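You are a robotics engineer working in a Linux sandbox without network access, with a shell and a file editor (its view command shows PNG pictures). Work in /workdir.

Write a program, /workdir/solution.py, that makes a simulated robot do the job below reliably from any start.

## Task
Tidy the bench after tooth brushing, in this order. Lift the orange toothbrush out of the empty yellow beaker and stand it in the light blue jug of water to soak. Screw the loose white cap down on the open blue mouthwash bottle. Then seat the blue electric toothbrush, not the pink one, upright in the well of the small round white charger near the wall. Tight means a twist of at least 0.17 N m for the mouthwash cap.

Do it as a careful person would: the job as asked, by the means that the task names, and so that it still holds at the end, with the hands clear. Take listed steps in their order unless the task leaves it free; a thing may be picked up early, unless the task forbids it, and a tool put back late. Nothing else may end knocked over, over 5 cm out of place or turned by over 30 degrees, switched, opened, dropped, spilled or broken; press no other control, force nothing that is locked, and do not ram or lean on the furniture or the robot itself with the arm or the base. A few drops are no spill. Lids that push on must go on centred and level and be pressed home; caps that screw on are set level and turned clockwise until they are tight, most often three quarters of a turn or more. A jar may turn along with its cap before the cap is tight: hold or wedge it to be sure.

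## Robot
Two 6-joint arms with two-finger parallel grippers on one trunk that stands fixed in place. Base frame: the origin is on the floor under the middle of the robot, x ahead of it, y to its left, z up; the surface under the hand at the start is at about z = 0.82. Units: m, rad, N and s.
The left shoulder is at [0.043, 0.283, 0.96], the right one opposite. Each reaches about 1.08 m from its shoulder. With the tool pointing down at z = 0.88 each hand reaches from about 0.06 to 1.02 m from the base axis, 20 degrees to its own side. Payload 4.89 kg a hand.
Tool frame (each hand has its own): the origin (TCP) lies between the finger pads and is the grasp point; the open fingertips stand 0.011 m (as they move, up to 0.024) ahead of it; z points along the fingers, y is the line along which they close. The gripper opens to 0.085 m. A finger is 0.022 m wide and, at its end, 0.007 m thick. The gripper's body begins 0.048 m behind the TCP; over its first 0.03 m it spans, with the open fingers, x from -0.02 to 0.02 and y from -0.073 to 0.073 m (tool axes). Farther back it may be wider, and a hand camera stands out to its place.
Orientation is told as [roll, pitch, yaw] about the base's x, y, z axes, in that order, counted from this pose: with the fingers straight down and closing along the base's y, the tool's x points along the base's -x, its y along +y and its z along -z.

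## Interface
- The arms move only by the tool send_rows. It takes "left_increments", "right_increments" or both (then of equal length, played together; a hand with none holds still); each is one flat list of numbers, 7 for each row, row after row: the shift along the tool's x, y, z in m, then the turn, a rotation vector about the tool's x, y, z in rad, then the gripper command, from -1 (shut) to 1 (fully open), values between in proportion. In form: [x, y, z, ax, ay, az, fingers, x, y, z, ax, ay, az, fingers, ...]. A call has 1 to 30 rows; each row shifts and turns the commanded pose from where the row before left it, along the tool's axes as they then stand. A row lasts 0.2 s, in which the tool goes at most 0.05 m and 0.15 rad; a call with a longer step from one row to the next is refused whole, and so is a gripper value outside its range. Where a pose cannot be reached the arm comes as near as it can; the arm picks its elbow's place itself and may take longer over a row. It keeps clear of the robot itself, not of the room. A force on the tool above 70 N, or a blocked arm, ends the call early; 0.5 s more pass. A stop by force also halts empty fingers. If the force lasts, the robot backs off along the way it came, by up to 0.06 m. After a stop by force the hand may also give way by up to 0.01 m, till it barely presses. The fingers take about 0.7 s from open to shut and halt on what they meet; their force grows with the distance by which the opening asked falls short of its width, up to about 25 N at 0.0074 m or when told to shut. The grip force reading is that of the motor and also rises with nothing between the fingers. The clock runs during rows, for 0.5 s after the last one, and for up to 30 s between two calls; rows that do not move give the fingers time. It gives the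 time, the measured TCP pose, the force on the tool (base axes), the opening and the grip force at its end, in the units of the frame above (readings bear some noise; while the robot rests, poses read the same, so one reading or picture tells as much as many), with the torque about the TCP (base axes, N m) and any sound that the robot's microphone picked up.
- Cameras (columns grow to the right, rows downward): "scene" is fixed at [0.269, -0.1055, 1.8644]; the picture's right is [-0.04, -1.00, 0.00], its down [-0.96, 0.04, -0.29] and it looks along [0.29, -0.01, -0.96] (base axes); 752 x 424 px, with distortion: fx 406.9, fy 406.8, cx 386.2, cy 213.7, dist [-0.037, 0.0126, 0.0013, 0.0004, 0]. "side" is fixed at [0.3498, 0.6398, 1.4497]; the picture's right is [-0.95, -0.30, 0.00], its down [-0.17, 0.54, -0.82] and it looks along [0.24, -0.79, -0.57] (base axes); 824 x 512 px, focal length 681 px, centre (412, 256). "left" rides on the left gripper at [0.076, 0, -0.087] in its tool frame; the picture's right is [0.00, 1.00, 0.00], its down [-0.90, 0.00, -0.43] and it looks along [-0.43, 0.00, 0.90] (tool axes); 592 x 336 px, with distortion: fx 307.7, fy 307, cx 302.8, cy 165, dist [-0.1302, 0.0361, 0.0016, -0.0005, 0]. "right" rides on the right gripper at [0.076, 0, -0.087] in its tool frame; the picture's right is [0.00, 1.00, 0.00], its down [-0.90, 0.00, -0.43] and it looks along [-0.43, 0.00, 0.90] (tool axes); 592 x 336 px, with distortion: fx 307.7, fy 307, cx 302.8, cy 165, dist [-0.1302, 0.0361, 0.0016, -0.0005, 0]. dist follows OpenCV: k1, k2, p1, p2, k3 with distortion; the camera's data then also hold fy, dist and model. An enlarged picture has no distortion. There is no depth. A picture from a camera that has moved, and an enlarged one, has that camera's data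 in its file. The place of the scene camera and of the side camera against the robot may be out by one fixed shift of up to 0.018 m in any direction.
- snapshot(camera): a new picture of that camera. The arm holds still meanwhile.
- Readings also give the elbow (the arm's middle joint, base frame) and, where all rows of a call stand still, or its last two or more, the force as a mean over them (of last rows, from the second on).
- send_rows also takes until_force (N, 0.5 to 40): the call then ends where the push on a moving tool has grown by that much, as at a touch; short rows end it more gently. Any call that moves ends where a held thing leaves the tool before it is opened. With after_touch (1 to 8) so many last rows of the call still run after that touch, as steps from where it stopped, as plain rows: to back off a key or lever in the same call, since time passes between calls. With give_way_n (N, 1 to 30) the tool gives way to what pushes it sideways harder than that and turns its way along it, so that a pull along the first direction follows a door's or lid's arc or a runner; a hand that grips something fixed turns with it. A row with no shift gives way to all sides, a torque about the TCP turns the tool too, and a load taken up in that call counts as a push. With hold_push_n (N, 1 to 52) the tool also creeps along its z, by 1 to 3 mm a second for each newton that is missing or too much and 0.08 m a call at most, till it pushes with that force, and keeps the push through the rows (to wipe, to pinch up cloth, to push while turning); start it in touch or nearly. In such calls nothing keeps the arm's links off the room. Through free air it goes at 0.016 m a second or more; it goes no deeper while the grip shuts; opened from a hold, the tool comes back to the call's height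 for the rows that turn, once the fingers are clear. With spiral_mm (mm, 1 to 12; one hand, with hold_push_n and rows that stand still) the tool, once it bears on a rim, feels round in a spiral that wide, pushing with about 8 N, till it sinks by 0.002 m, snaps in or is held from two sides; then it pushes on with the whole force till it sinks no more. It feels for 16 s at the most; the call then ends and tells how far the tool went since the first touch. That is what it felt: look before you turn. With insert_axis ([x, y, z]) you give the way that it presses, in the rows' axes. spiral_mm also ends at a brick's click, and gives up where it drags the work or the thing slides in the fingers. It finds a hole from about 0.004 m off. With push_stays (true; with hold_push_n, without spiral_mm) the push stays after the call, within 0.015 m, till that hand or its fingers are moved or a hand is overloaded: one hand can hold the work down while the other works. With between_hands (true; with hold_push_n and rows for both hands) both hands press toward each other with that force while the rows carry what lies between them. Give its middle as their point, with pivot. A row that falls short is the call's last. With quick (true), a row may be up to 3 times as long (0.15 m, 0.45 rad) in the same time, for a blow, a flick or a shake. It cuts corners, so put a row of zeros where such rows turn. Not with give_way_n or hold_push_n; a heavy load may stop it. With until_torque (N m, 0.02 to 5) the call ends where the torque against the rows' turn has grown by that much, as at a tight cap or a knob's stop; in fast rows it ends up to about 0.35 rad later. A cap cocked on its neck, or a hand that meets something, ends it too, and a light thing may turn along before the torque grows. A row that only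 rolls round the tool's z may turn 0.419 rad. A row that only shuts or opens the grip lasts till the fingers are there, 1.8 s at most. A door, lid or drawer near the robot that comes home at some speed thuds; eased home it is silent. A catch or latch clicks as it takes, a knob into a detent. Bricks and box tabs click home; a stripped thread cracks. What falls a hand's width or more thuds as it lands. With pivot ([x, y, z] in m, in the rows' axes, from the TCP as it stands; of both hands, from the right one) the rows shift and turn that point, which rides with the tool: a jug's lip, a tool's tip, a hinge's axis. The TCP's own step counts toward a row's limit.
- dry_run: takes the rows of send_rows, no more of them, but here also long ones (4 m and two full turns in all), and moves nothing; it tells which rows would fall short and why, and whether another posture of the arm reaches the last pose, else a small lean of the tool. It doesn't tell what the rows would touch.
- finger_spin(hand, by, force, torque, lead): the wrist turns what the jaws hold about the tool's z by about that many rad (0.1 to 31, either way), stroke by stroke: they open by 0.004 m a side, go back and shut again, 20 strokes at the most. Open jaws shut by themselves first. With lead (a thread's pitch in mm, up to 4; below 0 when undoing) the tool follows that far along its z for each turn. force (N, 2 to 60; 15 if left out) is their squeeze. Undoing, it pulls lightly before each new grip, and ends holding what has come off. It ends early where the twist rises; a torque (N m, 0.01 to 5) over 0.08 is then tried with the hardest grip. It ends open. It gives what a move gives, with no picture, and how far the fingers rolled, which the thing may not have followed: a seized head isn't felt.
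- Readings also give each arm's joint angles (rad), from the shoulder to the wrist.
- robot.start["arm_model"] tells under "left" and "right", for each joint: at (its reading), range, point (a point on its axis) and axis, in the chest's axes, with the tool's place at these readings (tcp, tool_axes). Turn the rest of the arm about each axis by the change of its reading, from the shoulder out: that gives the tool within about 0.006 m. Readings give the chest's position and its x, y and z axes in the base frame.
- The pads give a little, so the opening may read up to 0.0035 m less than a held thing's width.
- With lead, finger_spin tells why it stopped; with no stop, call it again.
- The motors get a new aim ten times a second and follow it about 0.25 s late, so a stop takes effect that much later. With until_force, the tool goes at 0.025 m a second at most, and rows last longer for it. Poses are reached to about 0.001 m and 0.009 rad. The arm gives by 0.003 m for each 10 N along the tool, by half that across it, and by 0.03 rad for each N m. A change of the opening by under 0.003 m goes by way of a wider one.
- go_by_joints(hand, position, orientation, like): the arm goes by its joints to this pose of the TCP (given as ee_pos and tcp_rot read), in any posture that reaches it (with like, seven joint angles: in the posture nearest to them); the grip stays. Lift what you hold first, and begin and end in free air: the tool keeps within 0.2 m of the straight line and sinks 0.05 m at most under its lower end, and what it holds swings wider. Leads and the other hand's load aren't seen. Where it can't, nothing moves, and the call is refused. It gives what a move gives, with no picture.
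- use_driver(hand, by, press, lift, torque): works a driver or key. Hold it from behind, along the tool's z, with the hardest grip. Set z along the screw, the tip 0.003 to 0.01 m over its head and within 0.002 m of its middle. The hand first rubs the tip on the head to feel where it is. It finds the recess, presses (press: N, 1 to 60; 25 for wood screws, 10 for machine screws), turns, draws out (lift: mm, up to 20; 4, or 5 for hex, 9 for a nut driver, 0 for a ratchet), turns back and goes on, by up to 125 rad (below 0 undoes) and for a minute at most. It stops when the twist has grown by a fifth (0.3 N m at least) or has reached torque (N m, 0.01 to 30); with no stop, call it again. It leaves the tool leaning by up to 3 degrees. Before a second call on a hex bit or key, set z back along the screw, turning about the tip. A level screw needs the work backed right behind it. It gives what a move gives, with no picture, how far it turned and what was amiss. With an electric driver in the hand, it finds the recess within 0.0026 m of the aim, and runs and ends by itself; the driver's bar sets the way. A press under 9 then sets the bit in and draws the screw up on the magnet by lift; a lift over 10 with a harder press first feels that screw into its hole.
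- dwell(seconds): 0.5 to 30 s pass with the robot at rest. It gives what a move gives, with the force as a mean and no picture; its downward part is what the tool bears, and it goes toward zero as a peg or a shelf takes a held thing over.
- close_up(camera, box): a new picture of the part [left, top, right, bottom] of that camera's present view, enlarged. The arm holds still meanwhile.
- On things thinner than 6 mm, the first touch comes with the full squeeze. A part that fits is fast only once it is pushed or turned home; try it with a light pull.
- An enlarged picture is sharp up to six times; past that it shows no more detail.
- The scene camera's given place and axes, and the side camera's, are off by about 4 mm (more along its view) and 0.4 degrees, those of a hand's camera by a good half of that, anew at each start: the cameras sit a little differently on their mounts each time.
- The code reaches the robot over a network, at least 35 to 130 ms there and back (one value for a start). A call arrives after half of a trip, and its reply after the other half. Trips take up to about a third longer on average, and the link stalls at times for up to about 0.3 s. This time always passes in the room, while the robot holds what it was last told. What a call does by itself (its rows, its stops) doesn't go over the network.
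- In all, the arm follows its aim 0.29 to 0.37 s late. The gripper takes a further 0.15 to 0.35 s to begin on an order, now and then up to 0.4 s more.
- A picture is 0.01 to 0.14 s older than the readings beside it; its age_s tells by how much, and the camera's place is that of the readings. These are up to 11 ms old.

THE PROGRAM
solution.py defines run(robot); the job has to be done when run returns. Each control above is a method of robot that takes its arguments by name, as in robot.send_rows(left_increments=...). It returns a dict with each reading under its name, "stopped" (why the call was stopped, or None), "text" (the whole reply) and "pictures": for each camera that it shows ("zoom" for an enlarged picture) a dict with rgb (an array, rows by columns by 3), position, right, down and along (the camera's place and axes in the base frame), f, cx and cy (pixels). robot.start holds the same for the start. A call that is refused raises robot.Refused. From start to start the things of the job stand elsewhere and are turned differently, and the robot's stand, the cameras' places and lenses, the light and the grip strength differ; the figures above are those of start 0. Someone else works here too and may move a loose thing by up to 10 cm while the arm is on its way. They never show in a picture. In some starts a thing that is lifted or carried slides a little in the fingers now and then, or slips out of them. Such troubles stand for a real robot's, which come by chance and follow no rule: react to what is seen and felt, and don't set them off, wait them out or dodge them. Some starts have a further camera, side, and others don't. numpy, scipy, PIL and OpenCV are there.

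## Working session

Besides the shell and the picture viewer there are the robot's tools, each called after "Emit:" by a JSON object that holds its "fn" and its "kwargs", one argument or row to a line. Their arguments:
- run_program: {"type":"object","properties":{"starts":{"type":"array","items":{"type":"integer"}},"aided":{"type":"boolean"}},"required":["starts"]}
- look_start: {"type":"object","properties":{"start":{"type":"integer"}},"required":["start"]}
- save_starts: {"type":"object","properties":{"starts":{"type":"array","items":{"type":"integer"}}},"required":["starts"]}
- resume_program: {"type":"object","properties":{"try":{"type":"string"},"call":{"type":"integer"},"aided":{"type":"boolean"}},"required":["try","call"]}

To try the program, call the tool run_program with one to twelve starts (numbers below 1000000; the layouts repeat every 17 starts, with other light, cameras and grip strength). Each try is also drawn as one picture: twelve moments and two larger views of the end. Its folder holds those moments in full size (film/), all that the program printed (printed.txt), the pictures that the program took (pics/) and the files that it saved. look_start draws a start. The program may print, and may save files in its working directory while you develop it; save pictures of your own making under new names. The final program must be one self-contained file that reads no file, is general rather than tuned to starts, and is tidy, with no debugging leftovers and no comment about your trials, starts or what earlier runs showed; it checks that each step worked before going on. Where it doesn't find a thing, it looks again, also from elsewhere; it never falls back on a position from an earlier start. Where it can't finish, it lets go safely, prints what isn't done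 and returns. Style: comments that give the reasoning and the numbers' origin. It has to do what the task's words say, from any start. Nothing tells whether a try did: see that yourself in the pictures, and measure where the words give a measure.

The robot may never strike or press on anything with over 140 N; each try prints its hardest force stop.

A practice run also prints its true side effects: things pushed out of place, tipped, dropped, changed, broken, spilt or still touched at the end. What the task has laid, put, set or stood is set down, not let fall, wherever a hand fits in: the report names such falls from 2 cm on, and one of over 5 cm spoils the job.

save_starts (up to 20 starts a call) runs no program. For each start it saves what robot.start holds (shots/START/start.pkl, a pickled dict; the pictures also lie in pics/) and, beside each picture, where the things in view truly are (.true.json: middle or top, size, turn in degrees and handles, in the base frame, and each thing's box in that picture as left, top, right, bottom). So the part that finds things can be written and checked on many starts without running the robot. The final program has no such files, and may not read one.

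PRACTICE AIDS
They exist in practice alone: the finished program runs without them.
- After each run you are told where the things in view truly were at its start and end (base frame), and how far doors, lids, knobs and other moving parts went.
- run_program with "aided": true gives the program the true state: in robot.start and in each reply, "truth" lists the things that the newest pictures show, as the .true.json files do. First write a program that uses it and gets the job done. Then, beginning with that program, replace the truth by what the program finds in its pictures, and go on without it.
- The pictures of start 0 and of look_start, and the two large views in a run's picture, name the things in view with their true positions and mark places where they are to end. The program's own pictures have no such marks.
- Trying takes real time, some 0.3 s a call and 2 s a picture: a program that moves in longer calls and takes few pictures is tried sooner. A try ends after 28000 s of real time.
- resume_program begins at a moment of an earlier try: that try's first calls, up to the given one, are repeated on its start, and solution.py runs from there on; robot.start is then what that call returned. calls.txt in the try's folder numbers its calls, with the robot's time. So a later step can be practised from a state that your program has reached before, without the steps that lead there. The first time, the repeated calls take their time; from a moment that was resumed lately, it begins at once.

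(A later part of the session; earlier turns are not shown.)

Emit:
{"fn": "run_program", "kwargs": {
  "starts": [17,23,24,27,30,21],
  "aided": true
}}

```text
start 17: the program ran to its end; ended at 473 s after 290 calls; force stops 0; side effects: none; picture: runs/016_start17/film.png
truly, at the start (base frame, m): toothbrush middle [0.45, -0.072, 0.918], turned -90.0 degrees; mouthwash bottle middle [0.536, 0.096, 0.874], turned -167.0 degrees; electric toothbrush middle [0.72, 0.2, 0.941], turned -90.0 degrees; toothbrush charger well top [0.823, 0.167, 0.834], turned -73.0 degrees; mouthwash cap middle [0.605, 0.22, 0.982], turned -90.0 degrees; hand soap pump middle [0.604, 0.1, 0.975], slid to -0.0 (shut 0.0, open 0.012); mouthwash bottle middle [0.605, 0.22, 0.904], turned -90.0 degrees; nail polish cap middle [0.6, -0.05, 0.858], turned -90.0 degrees; beaker middle [0.45, -0.07, 0.865], turned -90.0 degrees; wax pot middle [0.64, -0.222, 0.864], turned -110.0 degrees; toothbrush key middle [0.703, 0.2, 0.92], slid to -0.0 (shut 0.0, open 0.003); toothbrush key middle [0.703, 0.135, 0.92], slid to -0.0 (shut 0.0, open 0.003); nail polish bottle middle [0.6, -0.05, 0.837], turned -90.0 degrees; hand soap bottle middle [0.615, 0.1, 0.886], turned -90.0 degrees; makeup sponge middle [0.605, -0.35, 0.834]; water jug middle [0.439, -0.427, 0.895], turned -67.0 degrees
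truly, at the end (base frame, m): toothbrush middle [0.44, -0.408, 0.908], turned -121.0 degrees; mouthwash bottle middle [0.536, 0.096, 0.874], turned -168.0 degrees; electric toothbrush middle [0.824, 0.168, 0.955], turned -55.0 degrees; toothbrush charger well top [0.823, 0.167, 0.834], turned -73.0 degrees; water jug middle [0.439, -0.427, 0.895], turned -67.0 degrees; towel tongs middle [0.572, -0.605, 0.828], turned -90.0 degrees; folded glasses middle [0.6, 0.57, 0.841], turned -85.0 degrees; lipstick cap middle [0.59, -0.42, 0.871], turned -90.0 degrees; sprung arm of the tongs middle [0.598, -0.62, 0.828], turned to 12.0 degrees (shut 0.0, open 12.0)
truly, parts that move: hand soap pump slides from 0 (shut) to 12 (open) mm: -0 at the start, -0 to -0 on the way, -0 at the end; toothbrush key slides from 0 (shut) to 3 (open) mm: -0 at the start, -0 to -0 on the way, -0 at the end; wax warmer dial turns from 0 (shut) to 180 (open) degrees: 0 at the start, 0 to 0 on the way, 0 at the end; sprung arm of the tongs turns from 0 (shut) to 12 (open) degrees: 12 at the start, 12 to 12 on the way, 12 at the end; nail lamp key slides from 0 (shut) to 3 (open) mm: -0 at the start, -0 to -0 on the way, -0 at the end; makeup mirror head turns from 0 (shut) to 35 (open) degrees: -0 at the start, -0 to -0 on the way, -0 at the end; straightener arm turns from -9 (shut) to 0 (open) degrees: -9 at the start, -9 to -9 on the way, -9 at the end; steamer nozzle turns from 0 (shut) to 45 (open) degrees: -0 at the start, -0 to -0 on the way, -0 at the end
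  SLID orange toothbrush [ 1.6 -1.3  3.9] t 189.5 w 0.012 ([0.437, -0.408, 0.915], -114.0, 82)
DONE soak_brush 197.9 39
  SLID bottle [-3.8 -0.4 -1.9] t 267.1 w 0.0435 ([0.489, 0.118, 0.874], 151.0, 0)
  SLID bottle [ 6.   0.9 -1. ] t 369.8 w 0.0432 ([0.536, 0.097, 0.874], -168.0, 0)
  SLID bottle [-4.1 -0.8 -3.3] t 377.9 w 0.0433 ([0.536, 0.096, 0.874], -168.0, 0)
DONE cap_bottle 381.1 71
DONE dock_brush 462.3 79
The bench is tidy.

start 23: the program ran to its end; ended at 1638 s after 1088 calls; force stops 0; side effects: none; picture: runs/016_start23/film.png
truly, at the start (base frame, m): toothbrush middle [0.45, -0.072, 0.918], turned -90.0 degrees; jug top [0.444, -0.49, 0.824], turned 30.0 degrees; mouthwash bottle middle [0.461, 0.37, 0.874], turned 112.0 degrees; electric toothbrush middle [0.72, 0.2, 0.941], turned -90.0 degrees; nail polish cap middle [0.6, -0.05, 0.858], turned -90.0 degrees; beaker middle [0.45, -0.07, 0.865], turned -90.0 degrees; mouthwash cap middle [0.605, 0.22, 0.982], turned -90.0 degrees; hand soap pump middle [0.604, 0.1, 0.975], slid to -0.0 (shut 0.0, open 0.012); wax pot middle [0.64, -0.222, 0.864], turned -110.0 degrees; folded glasses middle [0.6, 0.57, 0.841], turned -85.0 degrees; nail polish bottle middle [0.6, -0.05, 0.837], turned -90.0 degrees; UV start key middle [0.792, 0.455, 0.865], slid to -0.0 (shut 0.0, open 0.003); comb middle [0.715, 0.46, 0.822], turned -82.0 degrees; gel nail tip middle [0.69, -0.033, 0.849], turned -90.0 degrees; jade bangle middle [0.705, 0.59, 0.825], turned -90.0 degrees; gel nail tip middle [0.69, -0.014, 0.849], turned -90.0 degrees
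truly, at the end (base frame, m): toothbrush middle [0.452, -0.488, 0.909], turned -140.0 degrees; jug top [0.444, -0.49, 0.824], turned 30.0 degrees; mouthwash bottle middle [0.46, 0.366, 0.874], turned 113.0 degrees; electric toothbrush middle [0.719, 0.2, 0.941], turned -90.0 degrees; water jug middle [0.458, -0.482, 0.895], turned 30.0 degrees; mouthwash cap middle [0.46, 0.366, 0.923], turned 9.0 degrees; towel tongs middle [0.572, -0.605, 0.828], turned -90.0 degrees; folded glasses middle [0.6, 0.57, 0.841], turned -85.0 degrees; lipstick cap middle [0.59, -0.42, 0.871], turned -90.0 degrees; sprung arm of the tongs middle [0.598, -0.62, 0.828], turned to 12.0 degrees (shut 0.0, open 12.0)
truly, parts that move: hand soap pump slides from 0 (shut) to 12 (open) mm: -0 at the start, -0 to -0 on the way, -0 at the end; UV start key slides from 0 (shut) to 3 (open) mm: -0 at the start, -0 to -0 on the way, -0 at the end; wax warmer dial turns from 0 (shut) to 180 (open) degrees: 0 at the start, 0 to 0 on the way, 0 at the end; sprung arm of the tongs turns from 0 (shut) to 12 (open) degrees: 12 at the start, 12 to 12 on the way, 12 at the end; sun cream flip lid turns from 0 (shut) to 150 (open) degrees: -0 at the start, -0 to -0 on the way, -0 at the end; hand cream flip lid turns from 0 (shut) to 150 (open) degrees: -0 at the start, -0 to -0 on the way, -0 at the end; baby oil flip cap turns from 0 (shut) to 150 (open) degrees: -0 at the start, -0 to -0 on the way, -0 at the end; nail lamp key slides from 0 (shut) to 3 (open) mm: -0 at the start, -0 to -0 on the way, -0 at the end
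DONE soak_brush 209.7 39
DONE cap_bottle 375.9 46
Trouble in seating the electric toothbrush in its charger: the charger is not to be seen.
Trouble in seating the electric toothbrush in its charger: the charger is not to be seen.
Trouble in seating the electric toothbrush in its charger: the charger is not to be seen.
Could not rise: the right arm did not arrive: stopped in row 5 (right hand): the arm was blocked (hand on some
Trouble in seating the electric toothbrush in its charger: the charger is not to be seen.
Not done: seating the electric toothbrush in its charger.

start 24: the program ran to its end; ended at 601 s after 406 calls; force stops 0; side effects: none; picture: runs/016_start24/film.png
truly, at the start (base frame, m): toothbrush middle [0.5, -0.072, 0.918], turned -90.0 degrees; mouthwash bottle middle [0.574, 0.277, 0.874], turned 30.0 degrees; electric toothbrush middle [0.77, 0.2, 0.941], turned -90.0 degrees; toothbrush charger well top [1.026, 0.136, 0.834], turned 101.0 degrees; mouthwash cap middle [0.655, 0.22, 0.982], turned -90.0 degrees; hand soap pump middle [0.654, 0.1, 0.975], slid to -0.0 (shut 0.0, open 0.012); mouthwash bottle middle [0.655, 0.22, 0.904], turned -90.0 degrees; beaker middle [0.5, -0.07, 0.865], turned -90.0 degrees; nail polish cap middle [0.65, -0.05, 0.858], turned -90.0 degrees; toothbrush key middle [0.753, 0.2, 0.92], slid to -0.0 (shut 0.0, open 0.003); nail polish bottle middle [0.65, -0.05, 0.837], turned -90.0 degrees; hand soap bottle middle [0.665, 0.1, 0.886], turned -90.0 degrees; wax pot middle [0.69, -0.222, 0.864], turned -110.0 degrees; toothbrush key middle [0.753, 0.135, 0.92], slid to -0.0 (shut 0.0, open 0.003); mouthwash cap middle [0.47, 0.08, 0.829], turned -90.0 degrees; gel nail tip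 middle [0.74, -0.033, 0.849], turned -90.0 degrees
truly, at the end (base frame, m): toothbrush middle [0.485, -0.452, 0.909], turned -150.0 degrees; mouthwash bottle middle [0.574, 0.275, 0.874], turned 30.0 degrees; electric toothbrush middle [1.027, 0.136, 0.955], turned -7.0 degrees; water jug middle [0.467, -0.452, 0.895], turned 149.0 degrees
truly, parts that move: hand soap pump slides from 0 (shut) to 12 (open) mm: -0 at the start, -0 to -0 on the way, -0 at the end; toothbrush key slides from 0 (shut) to 3 (open) mm: -0 at the start, -0 to -0 on the way, -0 at the end; sun cream flip lid turns from 0 (shut) to 150 (open) degrees: -0 at the start, -0 to -0 on the way, -0 at the end; hand cream flip lid turns from 0 (shut) to 150 (open) degrees: -0 at the start, -0 to -0 on the way, -0 at the end; baby oil flip cap turns from 0 (shut) to 150 (open) degrees: -0 at the start, -0 to -0 on the way, -0 at the end; nail lamp key slides from 0 (shut) to 3 (open) mm: -0 at the start, -0 to -0 on the way, -0 at the end; makeup mirror head turns from 0 (shut) to 35 (open) degrees: -0 at the start, -0 to -0 on the way, -0 at the end; wax warmer dial turns from 0 (shut) to 180 (open) degrees: 0 at the start, 0 to 0 on the way, 0 at the end
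DONE soak_brush 204.1 37
DONE cap_bottle 361.2 43
Trouble in seating the electric toothbrush in its charger: there is no room to take the electric toothbrush to
DONE dock_brush 588.7 94
The bench is tidy.

start 27: the program ran to its end; ended at 434 s after 281 calls; force stops 0; side effects: none; picture: runs/016_start27/film.png
truly, at the start (base frame, m): toothbrush middle [0.45, -0.072, 0.918], turned -90.0 degrees; mouthwash bottle middle [0.35, 0.037, 0.874], turned 12.0 degrees; electric toothbrush middle [0.72, 0.2, 0.941], turned -90.0 degrees; toothbrush charger well top [0.812, 0.176, 0.834], turned -119.0 degrees; mouthwash cap middle [0.605, 0.22, 0.982], turned -90.0 degrees; mouthwash bottle middle [0.605, 0.22, 0.904], turned -90.0 degrees; toothbrush key middle [0.703, 0.2, 0.92], slid to -0.0 (shut 0.0, open 0.003); hand soap pump middle [0.604, 0.1, 0.975], slid to -0.0 (shut 0.0, open 0.012); toothbrush key middle [0.703, 0.135, 0.92], slid to -0.0 (shut 0.0, open 0.003); electric toothbrush middle [0.72, 0.135, 0.941], turned -90.0 degrees; hand soap bottle middle [0.615, 0.1, 0.886], turned -90.0 degrees; water jug middle [0.428, -0.408, 0.895], turned 3.0 degrees; steamer switch middle [0.781, 0.31, 0.836], turned to -9.0 degrees (shut -9.0, open 9.0); steamer nozzle middle [0.911, 0.305, 1.056], turned to -0.0 degrees (shut 0.0, open 45.0); lipstick cap middle [0.59, -0.42, 0.871], turned -90.0 degrees; wax pot middle [0.64, -0.222, 0.864], turned -110.0 degrees
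truly, at the end (base frame, m): toothbrush middle [0.414, -0.402, 0.909], turned -119.0 degrees; mouthwash bottle middle [0.348, 0.038, 0.874], turned 13.0 degrees; electric toothbrush middle [0.813, 0.175, 0.955], turned -55.0 degrees; toothbrush charger well top [0.812, 0.176, 0.834], turned -119.0 degrees; water jug middle [0.428, -0.408, 0.895], turned 3.0 degrees; towel tongs middle [0.572, -0.605, 0.828], turned -90.0 degrees; folded glasses middle [0.6, 0.57, 0.841], turned -85.0 degrees; lipstick cap middle [0.59, -0.42, 0.871], turned -90.0 degrees; sprung arm of the tongs middle [0.598, -0.62, 0.828], turned to 12.0 degrees (shut 0.0, open 12.0)
truly, parts that move: toothbrush key slides from 0 (shut) to 3 (open) mm: -0 at the start, -0 to -0 on the way, -0 at the end; hand soap pump slides from 0 (shut) to 12 (open) mm: -0 at the start, -0 to -0 on the way, -0 at the end; steamer switch turns from -9 (shut) to 9 (open) degrees: -9 at the start, -9 to -9 on the way, -9 at the end; steamer nozzle turns from 0 (shut) to 45 (open) degrees: -0 at the start, -0 to -0 on the way, -0 at the end; wax warmer dial turns from 0 (shut) to 180 (open) degrees: 0 at the start, 0 to 0 on the way, 0 at the end; sprung arm of the tongs turns from 0 (shut) to 12 (open) degrees: 12 at the start, 12 to 12 on the way, 12 at the end; sun cream flip lid turns from 0 (shut) to 150 (open) degrees: -0 at the start, -0 to -0 on the way, -0 at the end; hand cream flip lid turns from 0 (shut) to 150 (open) degrees: -0 at the start, -0 to -0 on the way, -0 at the end
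DONE soak_brush 188.5 38
DONE cap_bottle 327.9 48
DONE dock_brush 423.3 59
The bench is tidy.

start 30: the program ran to its end; ended at 661 s after 441 calls; force stops 0; side effects: none; picture: runs/016_start30/film.png
truly, at the start (base frame, m): toothbrush middle [0.45, -0.072, 0.918], turned -90.0 degrees; mouthwash bottle middle [0.528, 0.195, 0.874], turned 159.0 degrees; electric toothbrush middle [0.72, 0.2, 0.941], turned -90.0 degrees; toothbrush charger well top [0.819, 0.171, 0.834], turned -163.0 degrees; mouthwash cap middle [0.605, 0.22, 0.982], turned -90.0 degrees; nail polish cap middle [0.6, -0.05, 0.858], turned -90.0 degrees; beaker middle [0.45, -0.07, 0.865], turned -90.0 degrees; hand soap pump middle [0.604, 0.1, 0.975], slid to -0.0 (shut 0.0, open 0.012); nail polish bottle middle [0.6, -0.05, 0.837], turned -90.0 degrees; wax pot middle [0.64, -0.222, 0.864], turned -110.0 degrees; mouthwash bottle middle [0.605, 0.22, 0.904], turned -90.0 degrees; gel nail tip middle [0.69, -0.033, 0.849], turned -90.0 degrees; toothbrush key middle [0.703, 0.2, 0.92], slid to -0.0 (shut 0.0, open 0.003); gel nail tip middle [0.69, -0.014, 0.849], turned -90.0 degrees; gel nail tip middle [0.69, 0.005, 0.849], turned -90.0 degrees; UV start key middle [0.792, 0.455, 0.865], slid to -0.0 (shut 0.0, open 0.003)
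truly, at the end (base frame, m): toothbrush middle [0.385, -0.357, 0.913], turned 21.0 degrees; mouthwash bottle middle [0.528, 0.195, 0.874], turned 159.0 degrees; electric toothbrush middle [0.817, 0.172, 0.955], turned -56.0 degrees; toothbrush charger well top [0.819, 0.171, 0.834], turned -163.0 degrees; water jug middle [0.393, -0.359, 0.895], turned -141.0 degrees; towel tongs middle [0.572, -0.605, 0.828], turned -90.0 degrees; folded glasses middle [0.6, 0.57, 0.841], turned -85.0 degrees; lipstick cap middle [0.59, -0.42, 0.871], turned -90.0 degrees; sprung arm of the tongs middle [0.598, -0.62, 0.828], turned to 12.0 degrees (shut 0.0, open 12.0)
truly, parts that move: hand soap pump slides from 0 (shut) to 12 (open) mm: -0 at the start, -0 to -0 on the way, -0 at the end; toothbrush key slides from 0 (shut) to 3 (open) mm: -0 at the start, -0 to -0 on the way, -0 at the end; UV start key slides from 0 (shut) to 3 (open) mm: -0 at the start, -0 to -0 on the way, -0 at the end; sprung arm of the tongs turns from 0 (shut) to 12 (open) degrees: 12 at the start, 12 to 12 on the way, 12 at the end; sun cream flip lid turns from 0 (shut) to 150 (open) degrees: -0 at the start, -0 to -0 on the way, -0 at the end; hand cream flip lid turns from 0 (shut) to 150 (open) degrees: -0 at the start, -0 to -0 on the way, -0 at the end; baby oil flip cap turns from 0 (shut) to 150 (open) degrees: -0 at the start, -0 to -0 on the way, -0 at the end; nail lamp key slides from 0 (shut) to 3 (open) mm: -0 at the start, -0 to -0 on the way, -0 at the end
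DONE soak_brush 199.9 38
Trouble in screwing the cap down on the mouthwash bottle: the cap has been moved.
DONE cap_bottle 564.5 96
DONE dock_brush 650.5 106
The bench is tidy.

start 21: the program ran to its end; ended at 494 s after 301 calls; force stops 0; side effects: none; picture: runs/016_start21/film.png
truly, at the start (base frame, m): toothbrush middle [0.5, -0.122, 0.918], turned -90.0 degrees; mouthwash bottle middle [0.511, 0.353, 0.874], turned -131.0 degrees; electric toothbrush middle [0.77, 0.15, 0.941], turned -90.0 degrees; toothbrush charger well top [0.859, 0.125, 0.834], turned -67.0 degrees; mouthwash cap middle [0.655, 0.17, 0.982], turned -90.0 degrees; beaker middle [0.5, -0.12, 0.865], turned -90.0 degrees; nail polish cap middle [0.65, -0.1, 0.858], turned -90.0 degrees; hand soap pump middle [0.654, 0.05, 0.975], slid to -0.0 (shut 0.0, open 0.012); mouthwash bottle middle [0.655, 0.17, 0.904], turned -90.0 degrees; nail polish bottle middle [0.65, -0.1, 0.837], turned -90.0 degrees; wax pot middle [0.69, -0.272, 0.864], turned -110.0 degrees; hand soap bottle middle [0.665, 0.05, 0.886], turned -90.0 degrees; toothbrush key middle [0.753, 0.15, 0.92], slid to -0.0 (shut 0.0, open 0.003); gel nail tip middle [0.74, -0.083, 0.849], turned -90.0 degrees; mouthwash cap middle [0.47, 0.03, 0.829], turned -90.0 degrees; gel nail tip middle [0.74, -0.064, 0.849], turned -90.0 degrees
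truly, at the end (base frame, m): toothbrush middle [0.418, -0.441, 0.909], turned -123.0 degrees; mouthwash bottle middle [0.512, 0.348, 0.874], turned -131.0 degrees; electric toothbrush middle [0.86, 0.127, 0.955], turned -49.0 degrees; toothbrush charger well top [0.859, 0.125, 0.834], turned -67.0 degrees; water jug middle [0.422, -0.459, 0.895], turned -55.0 degrees; mouthwash cap middle [0.512, 0.348, 0.923], turned 7.0 degrees
truly, parts that move: hand soap pump slides from 0 (shut) to 12 (open) mm: -0 at the start, -0 to -0 on the way, -0 at the end; toothbrush key slides from 0 (shut) to 3 (open) mm: -0 at the start, -0 to -0 on the way, -0 at the end; nail lamp key slides from 0 (shut) to 3 (open) mm: -0 at the start, -0 to -0 on the way, -0 at the end; makeup mirror head turns from 0 (shut) to 35 (open) degrees: -0 at the start, -0 to -0 on the way, -0 at the end; wax warmer dial turns from 0 (shut) to 180 (open) degrees: 0 at the start, 0 to 0 on the way, 0 at the end; straightener arm turns from -9 (shut) to 0 (open) degrees: -9 at the start, -9 to -9 on the way, -9 at the end; steamer nozzle turns from 0 (shut) to 45 (open) degrees: -0 at the start, -0 to -0 on the way, -0 at the end; steamer switch turns from -9 (shut) to 9 (open) degrees: -9 at the start, -9 to -9 on the way, -9 at the end
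DONE soak_brush 201.1 39
DONE cap_bottle 374.7 51
DONE dock_brush 482.9 62
The bench is tidy.
```

```bash
cd /workdir && ls && ls runs | tail -20 && wc -l dev/*.py solution.py
```

```text
dev
m.png
m1.png
m2.png
out
pics
runs
shots
solution.py
start0
tools
011_start3
011_start5
011_start6
011_start8
012_start0
012_start15
012_start7
012_start9
013_start0
014_start0
015_start0
015_start15
015_start2
015_start7
016_start17
016_start21
016_start23
016_start24
016_start27
016_start30
   111 dev/core.py
    27 dev/dbg.py
    68 dev/kin.py
   573 dev/p1_motion.py
    52 dev/p1b_things.py
   406 dev/p2_vision.py
   252 dev/p3_sight.py
   450 dev/p4_job.py
    29 dev/x1.py
    25 dev/x2.py
    23 dev/x3.py
    56 dev/x4.py
    21 dev/x5.py
  1760 solution.py
  3853 total
```

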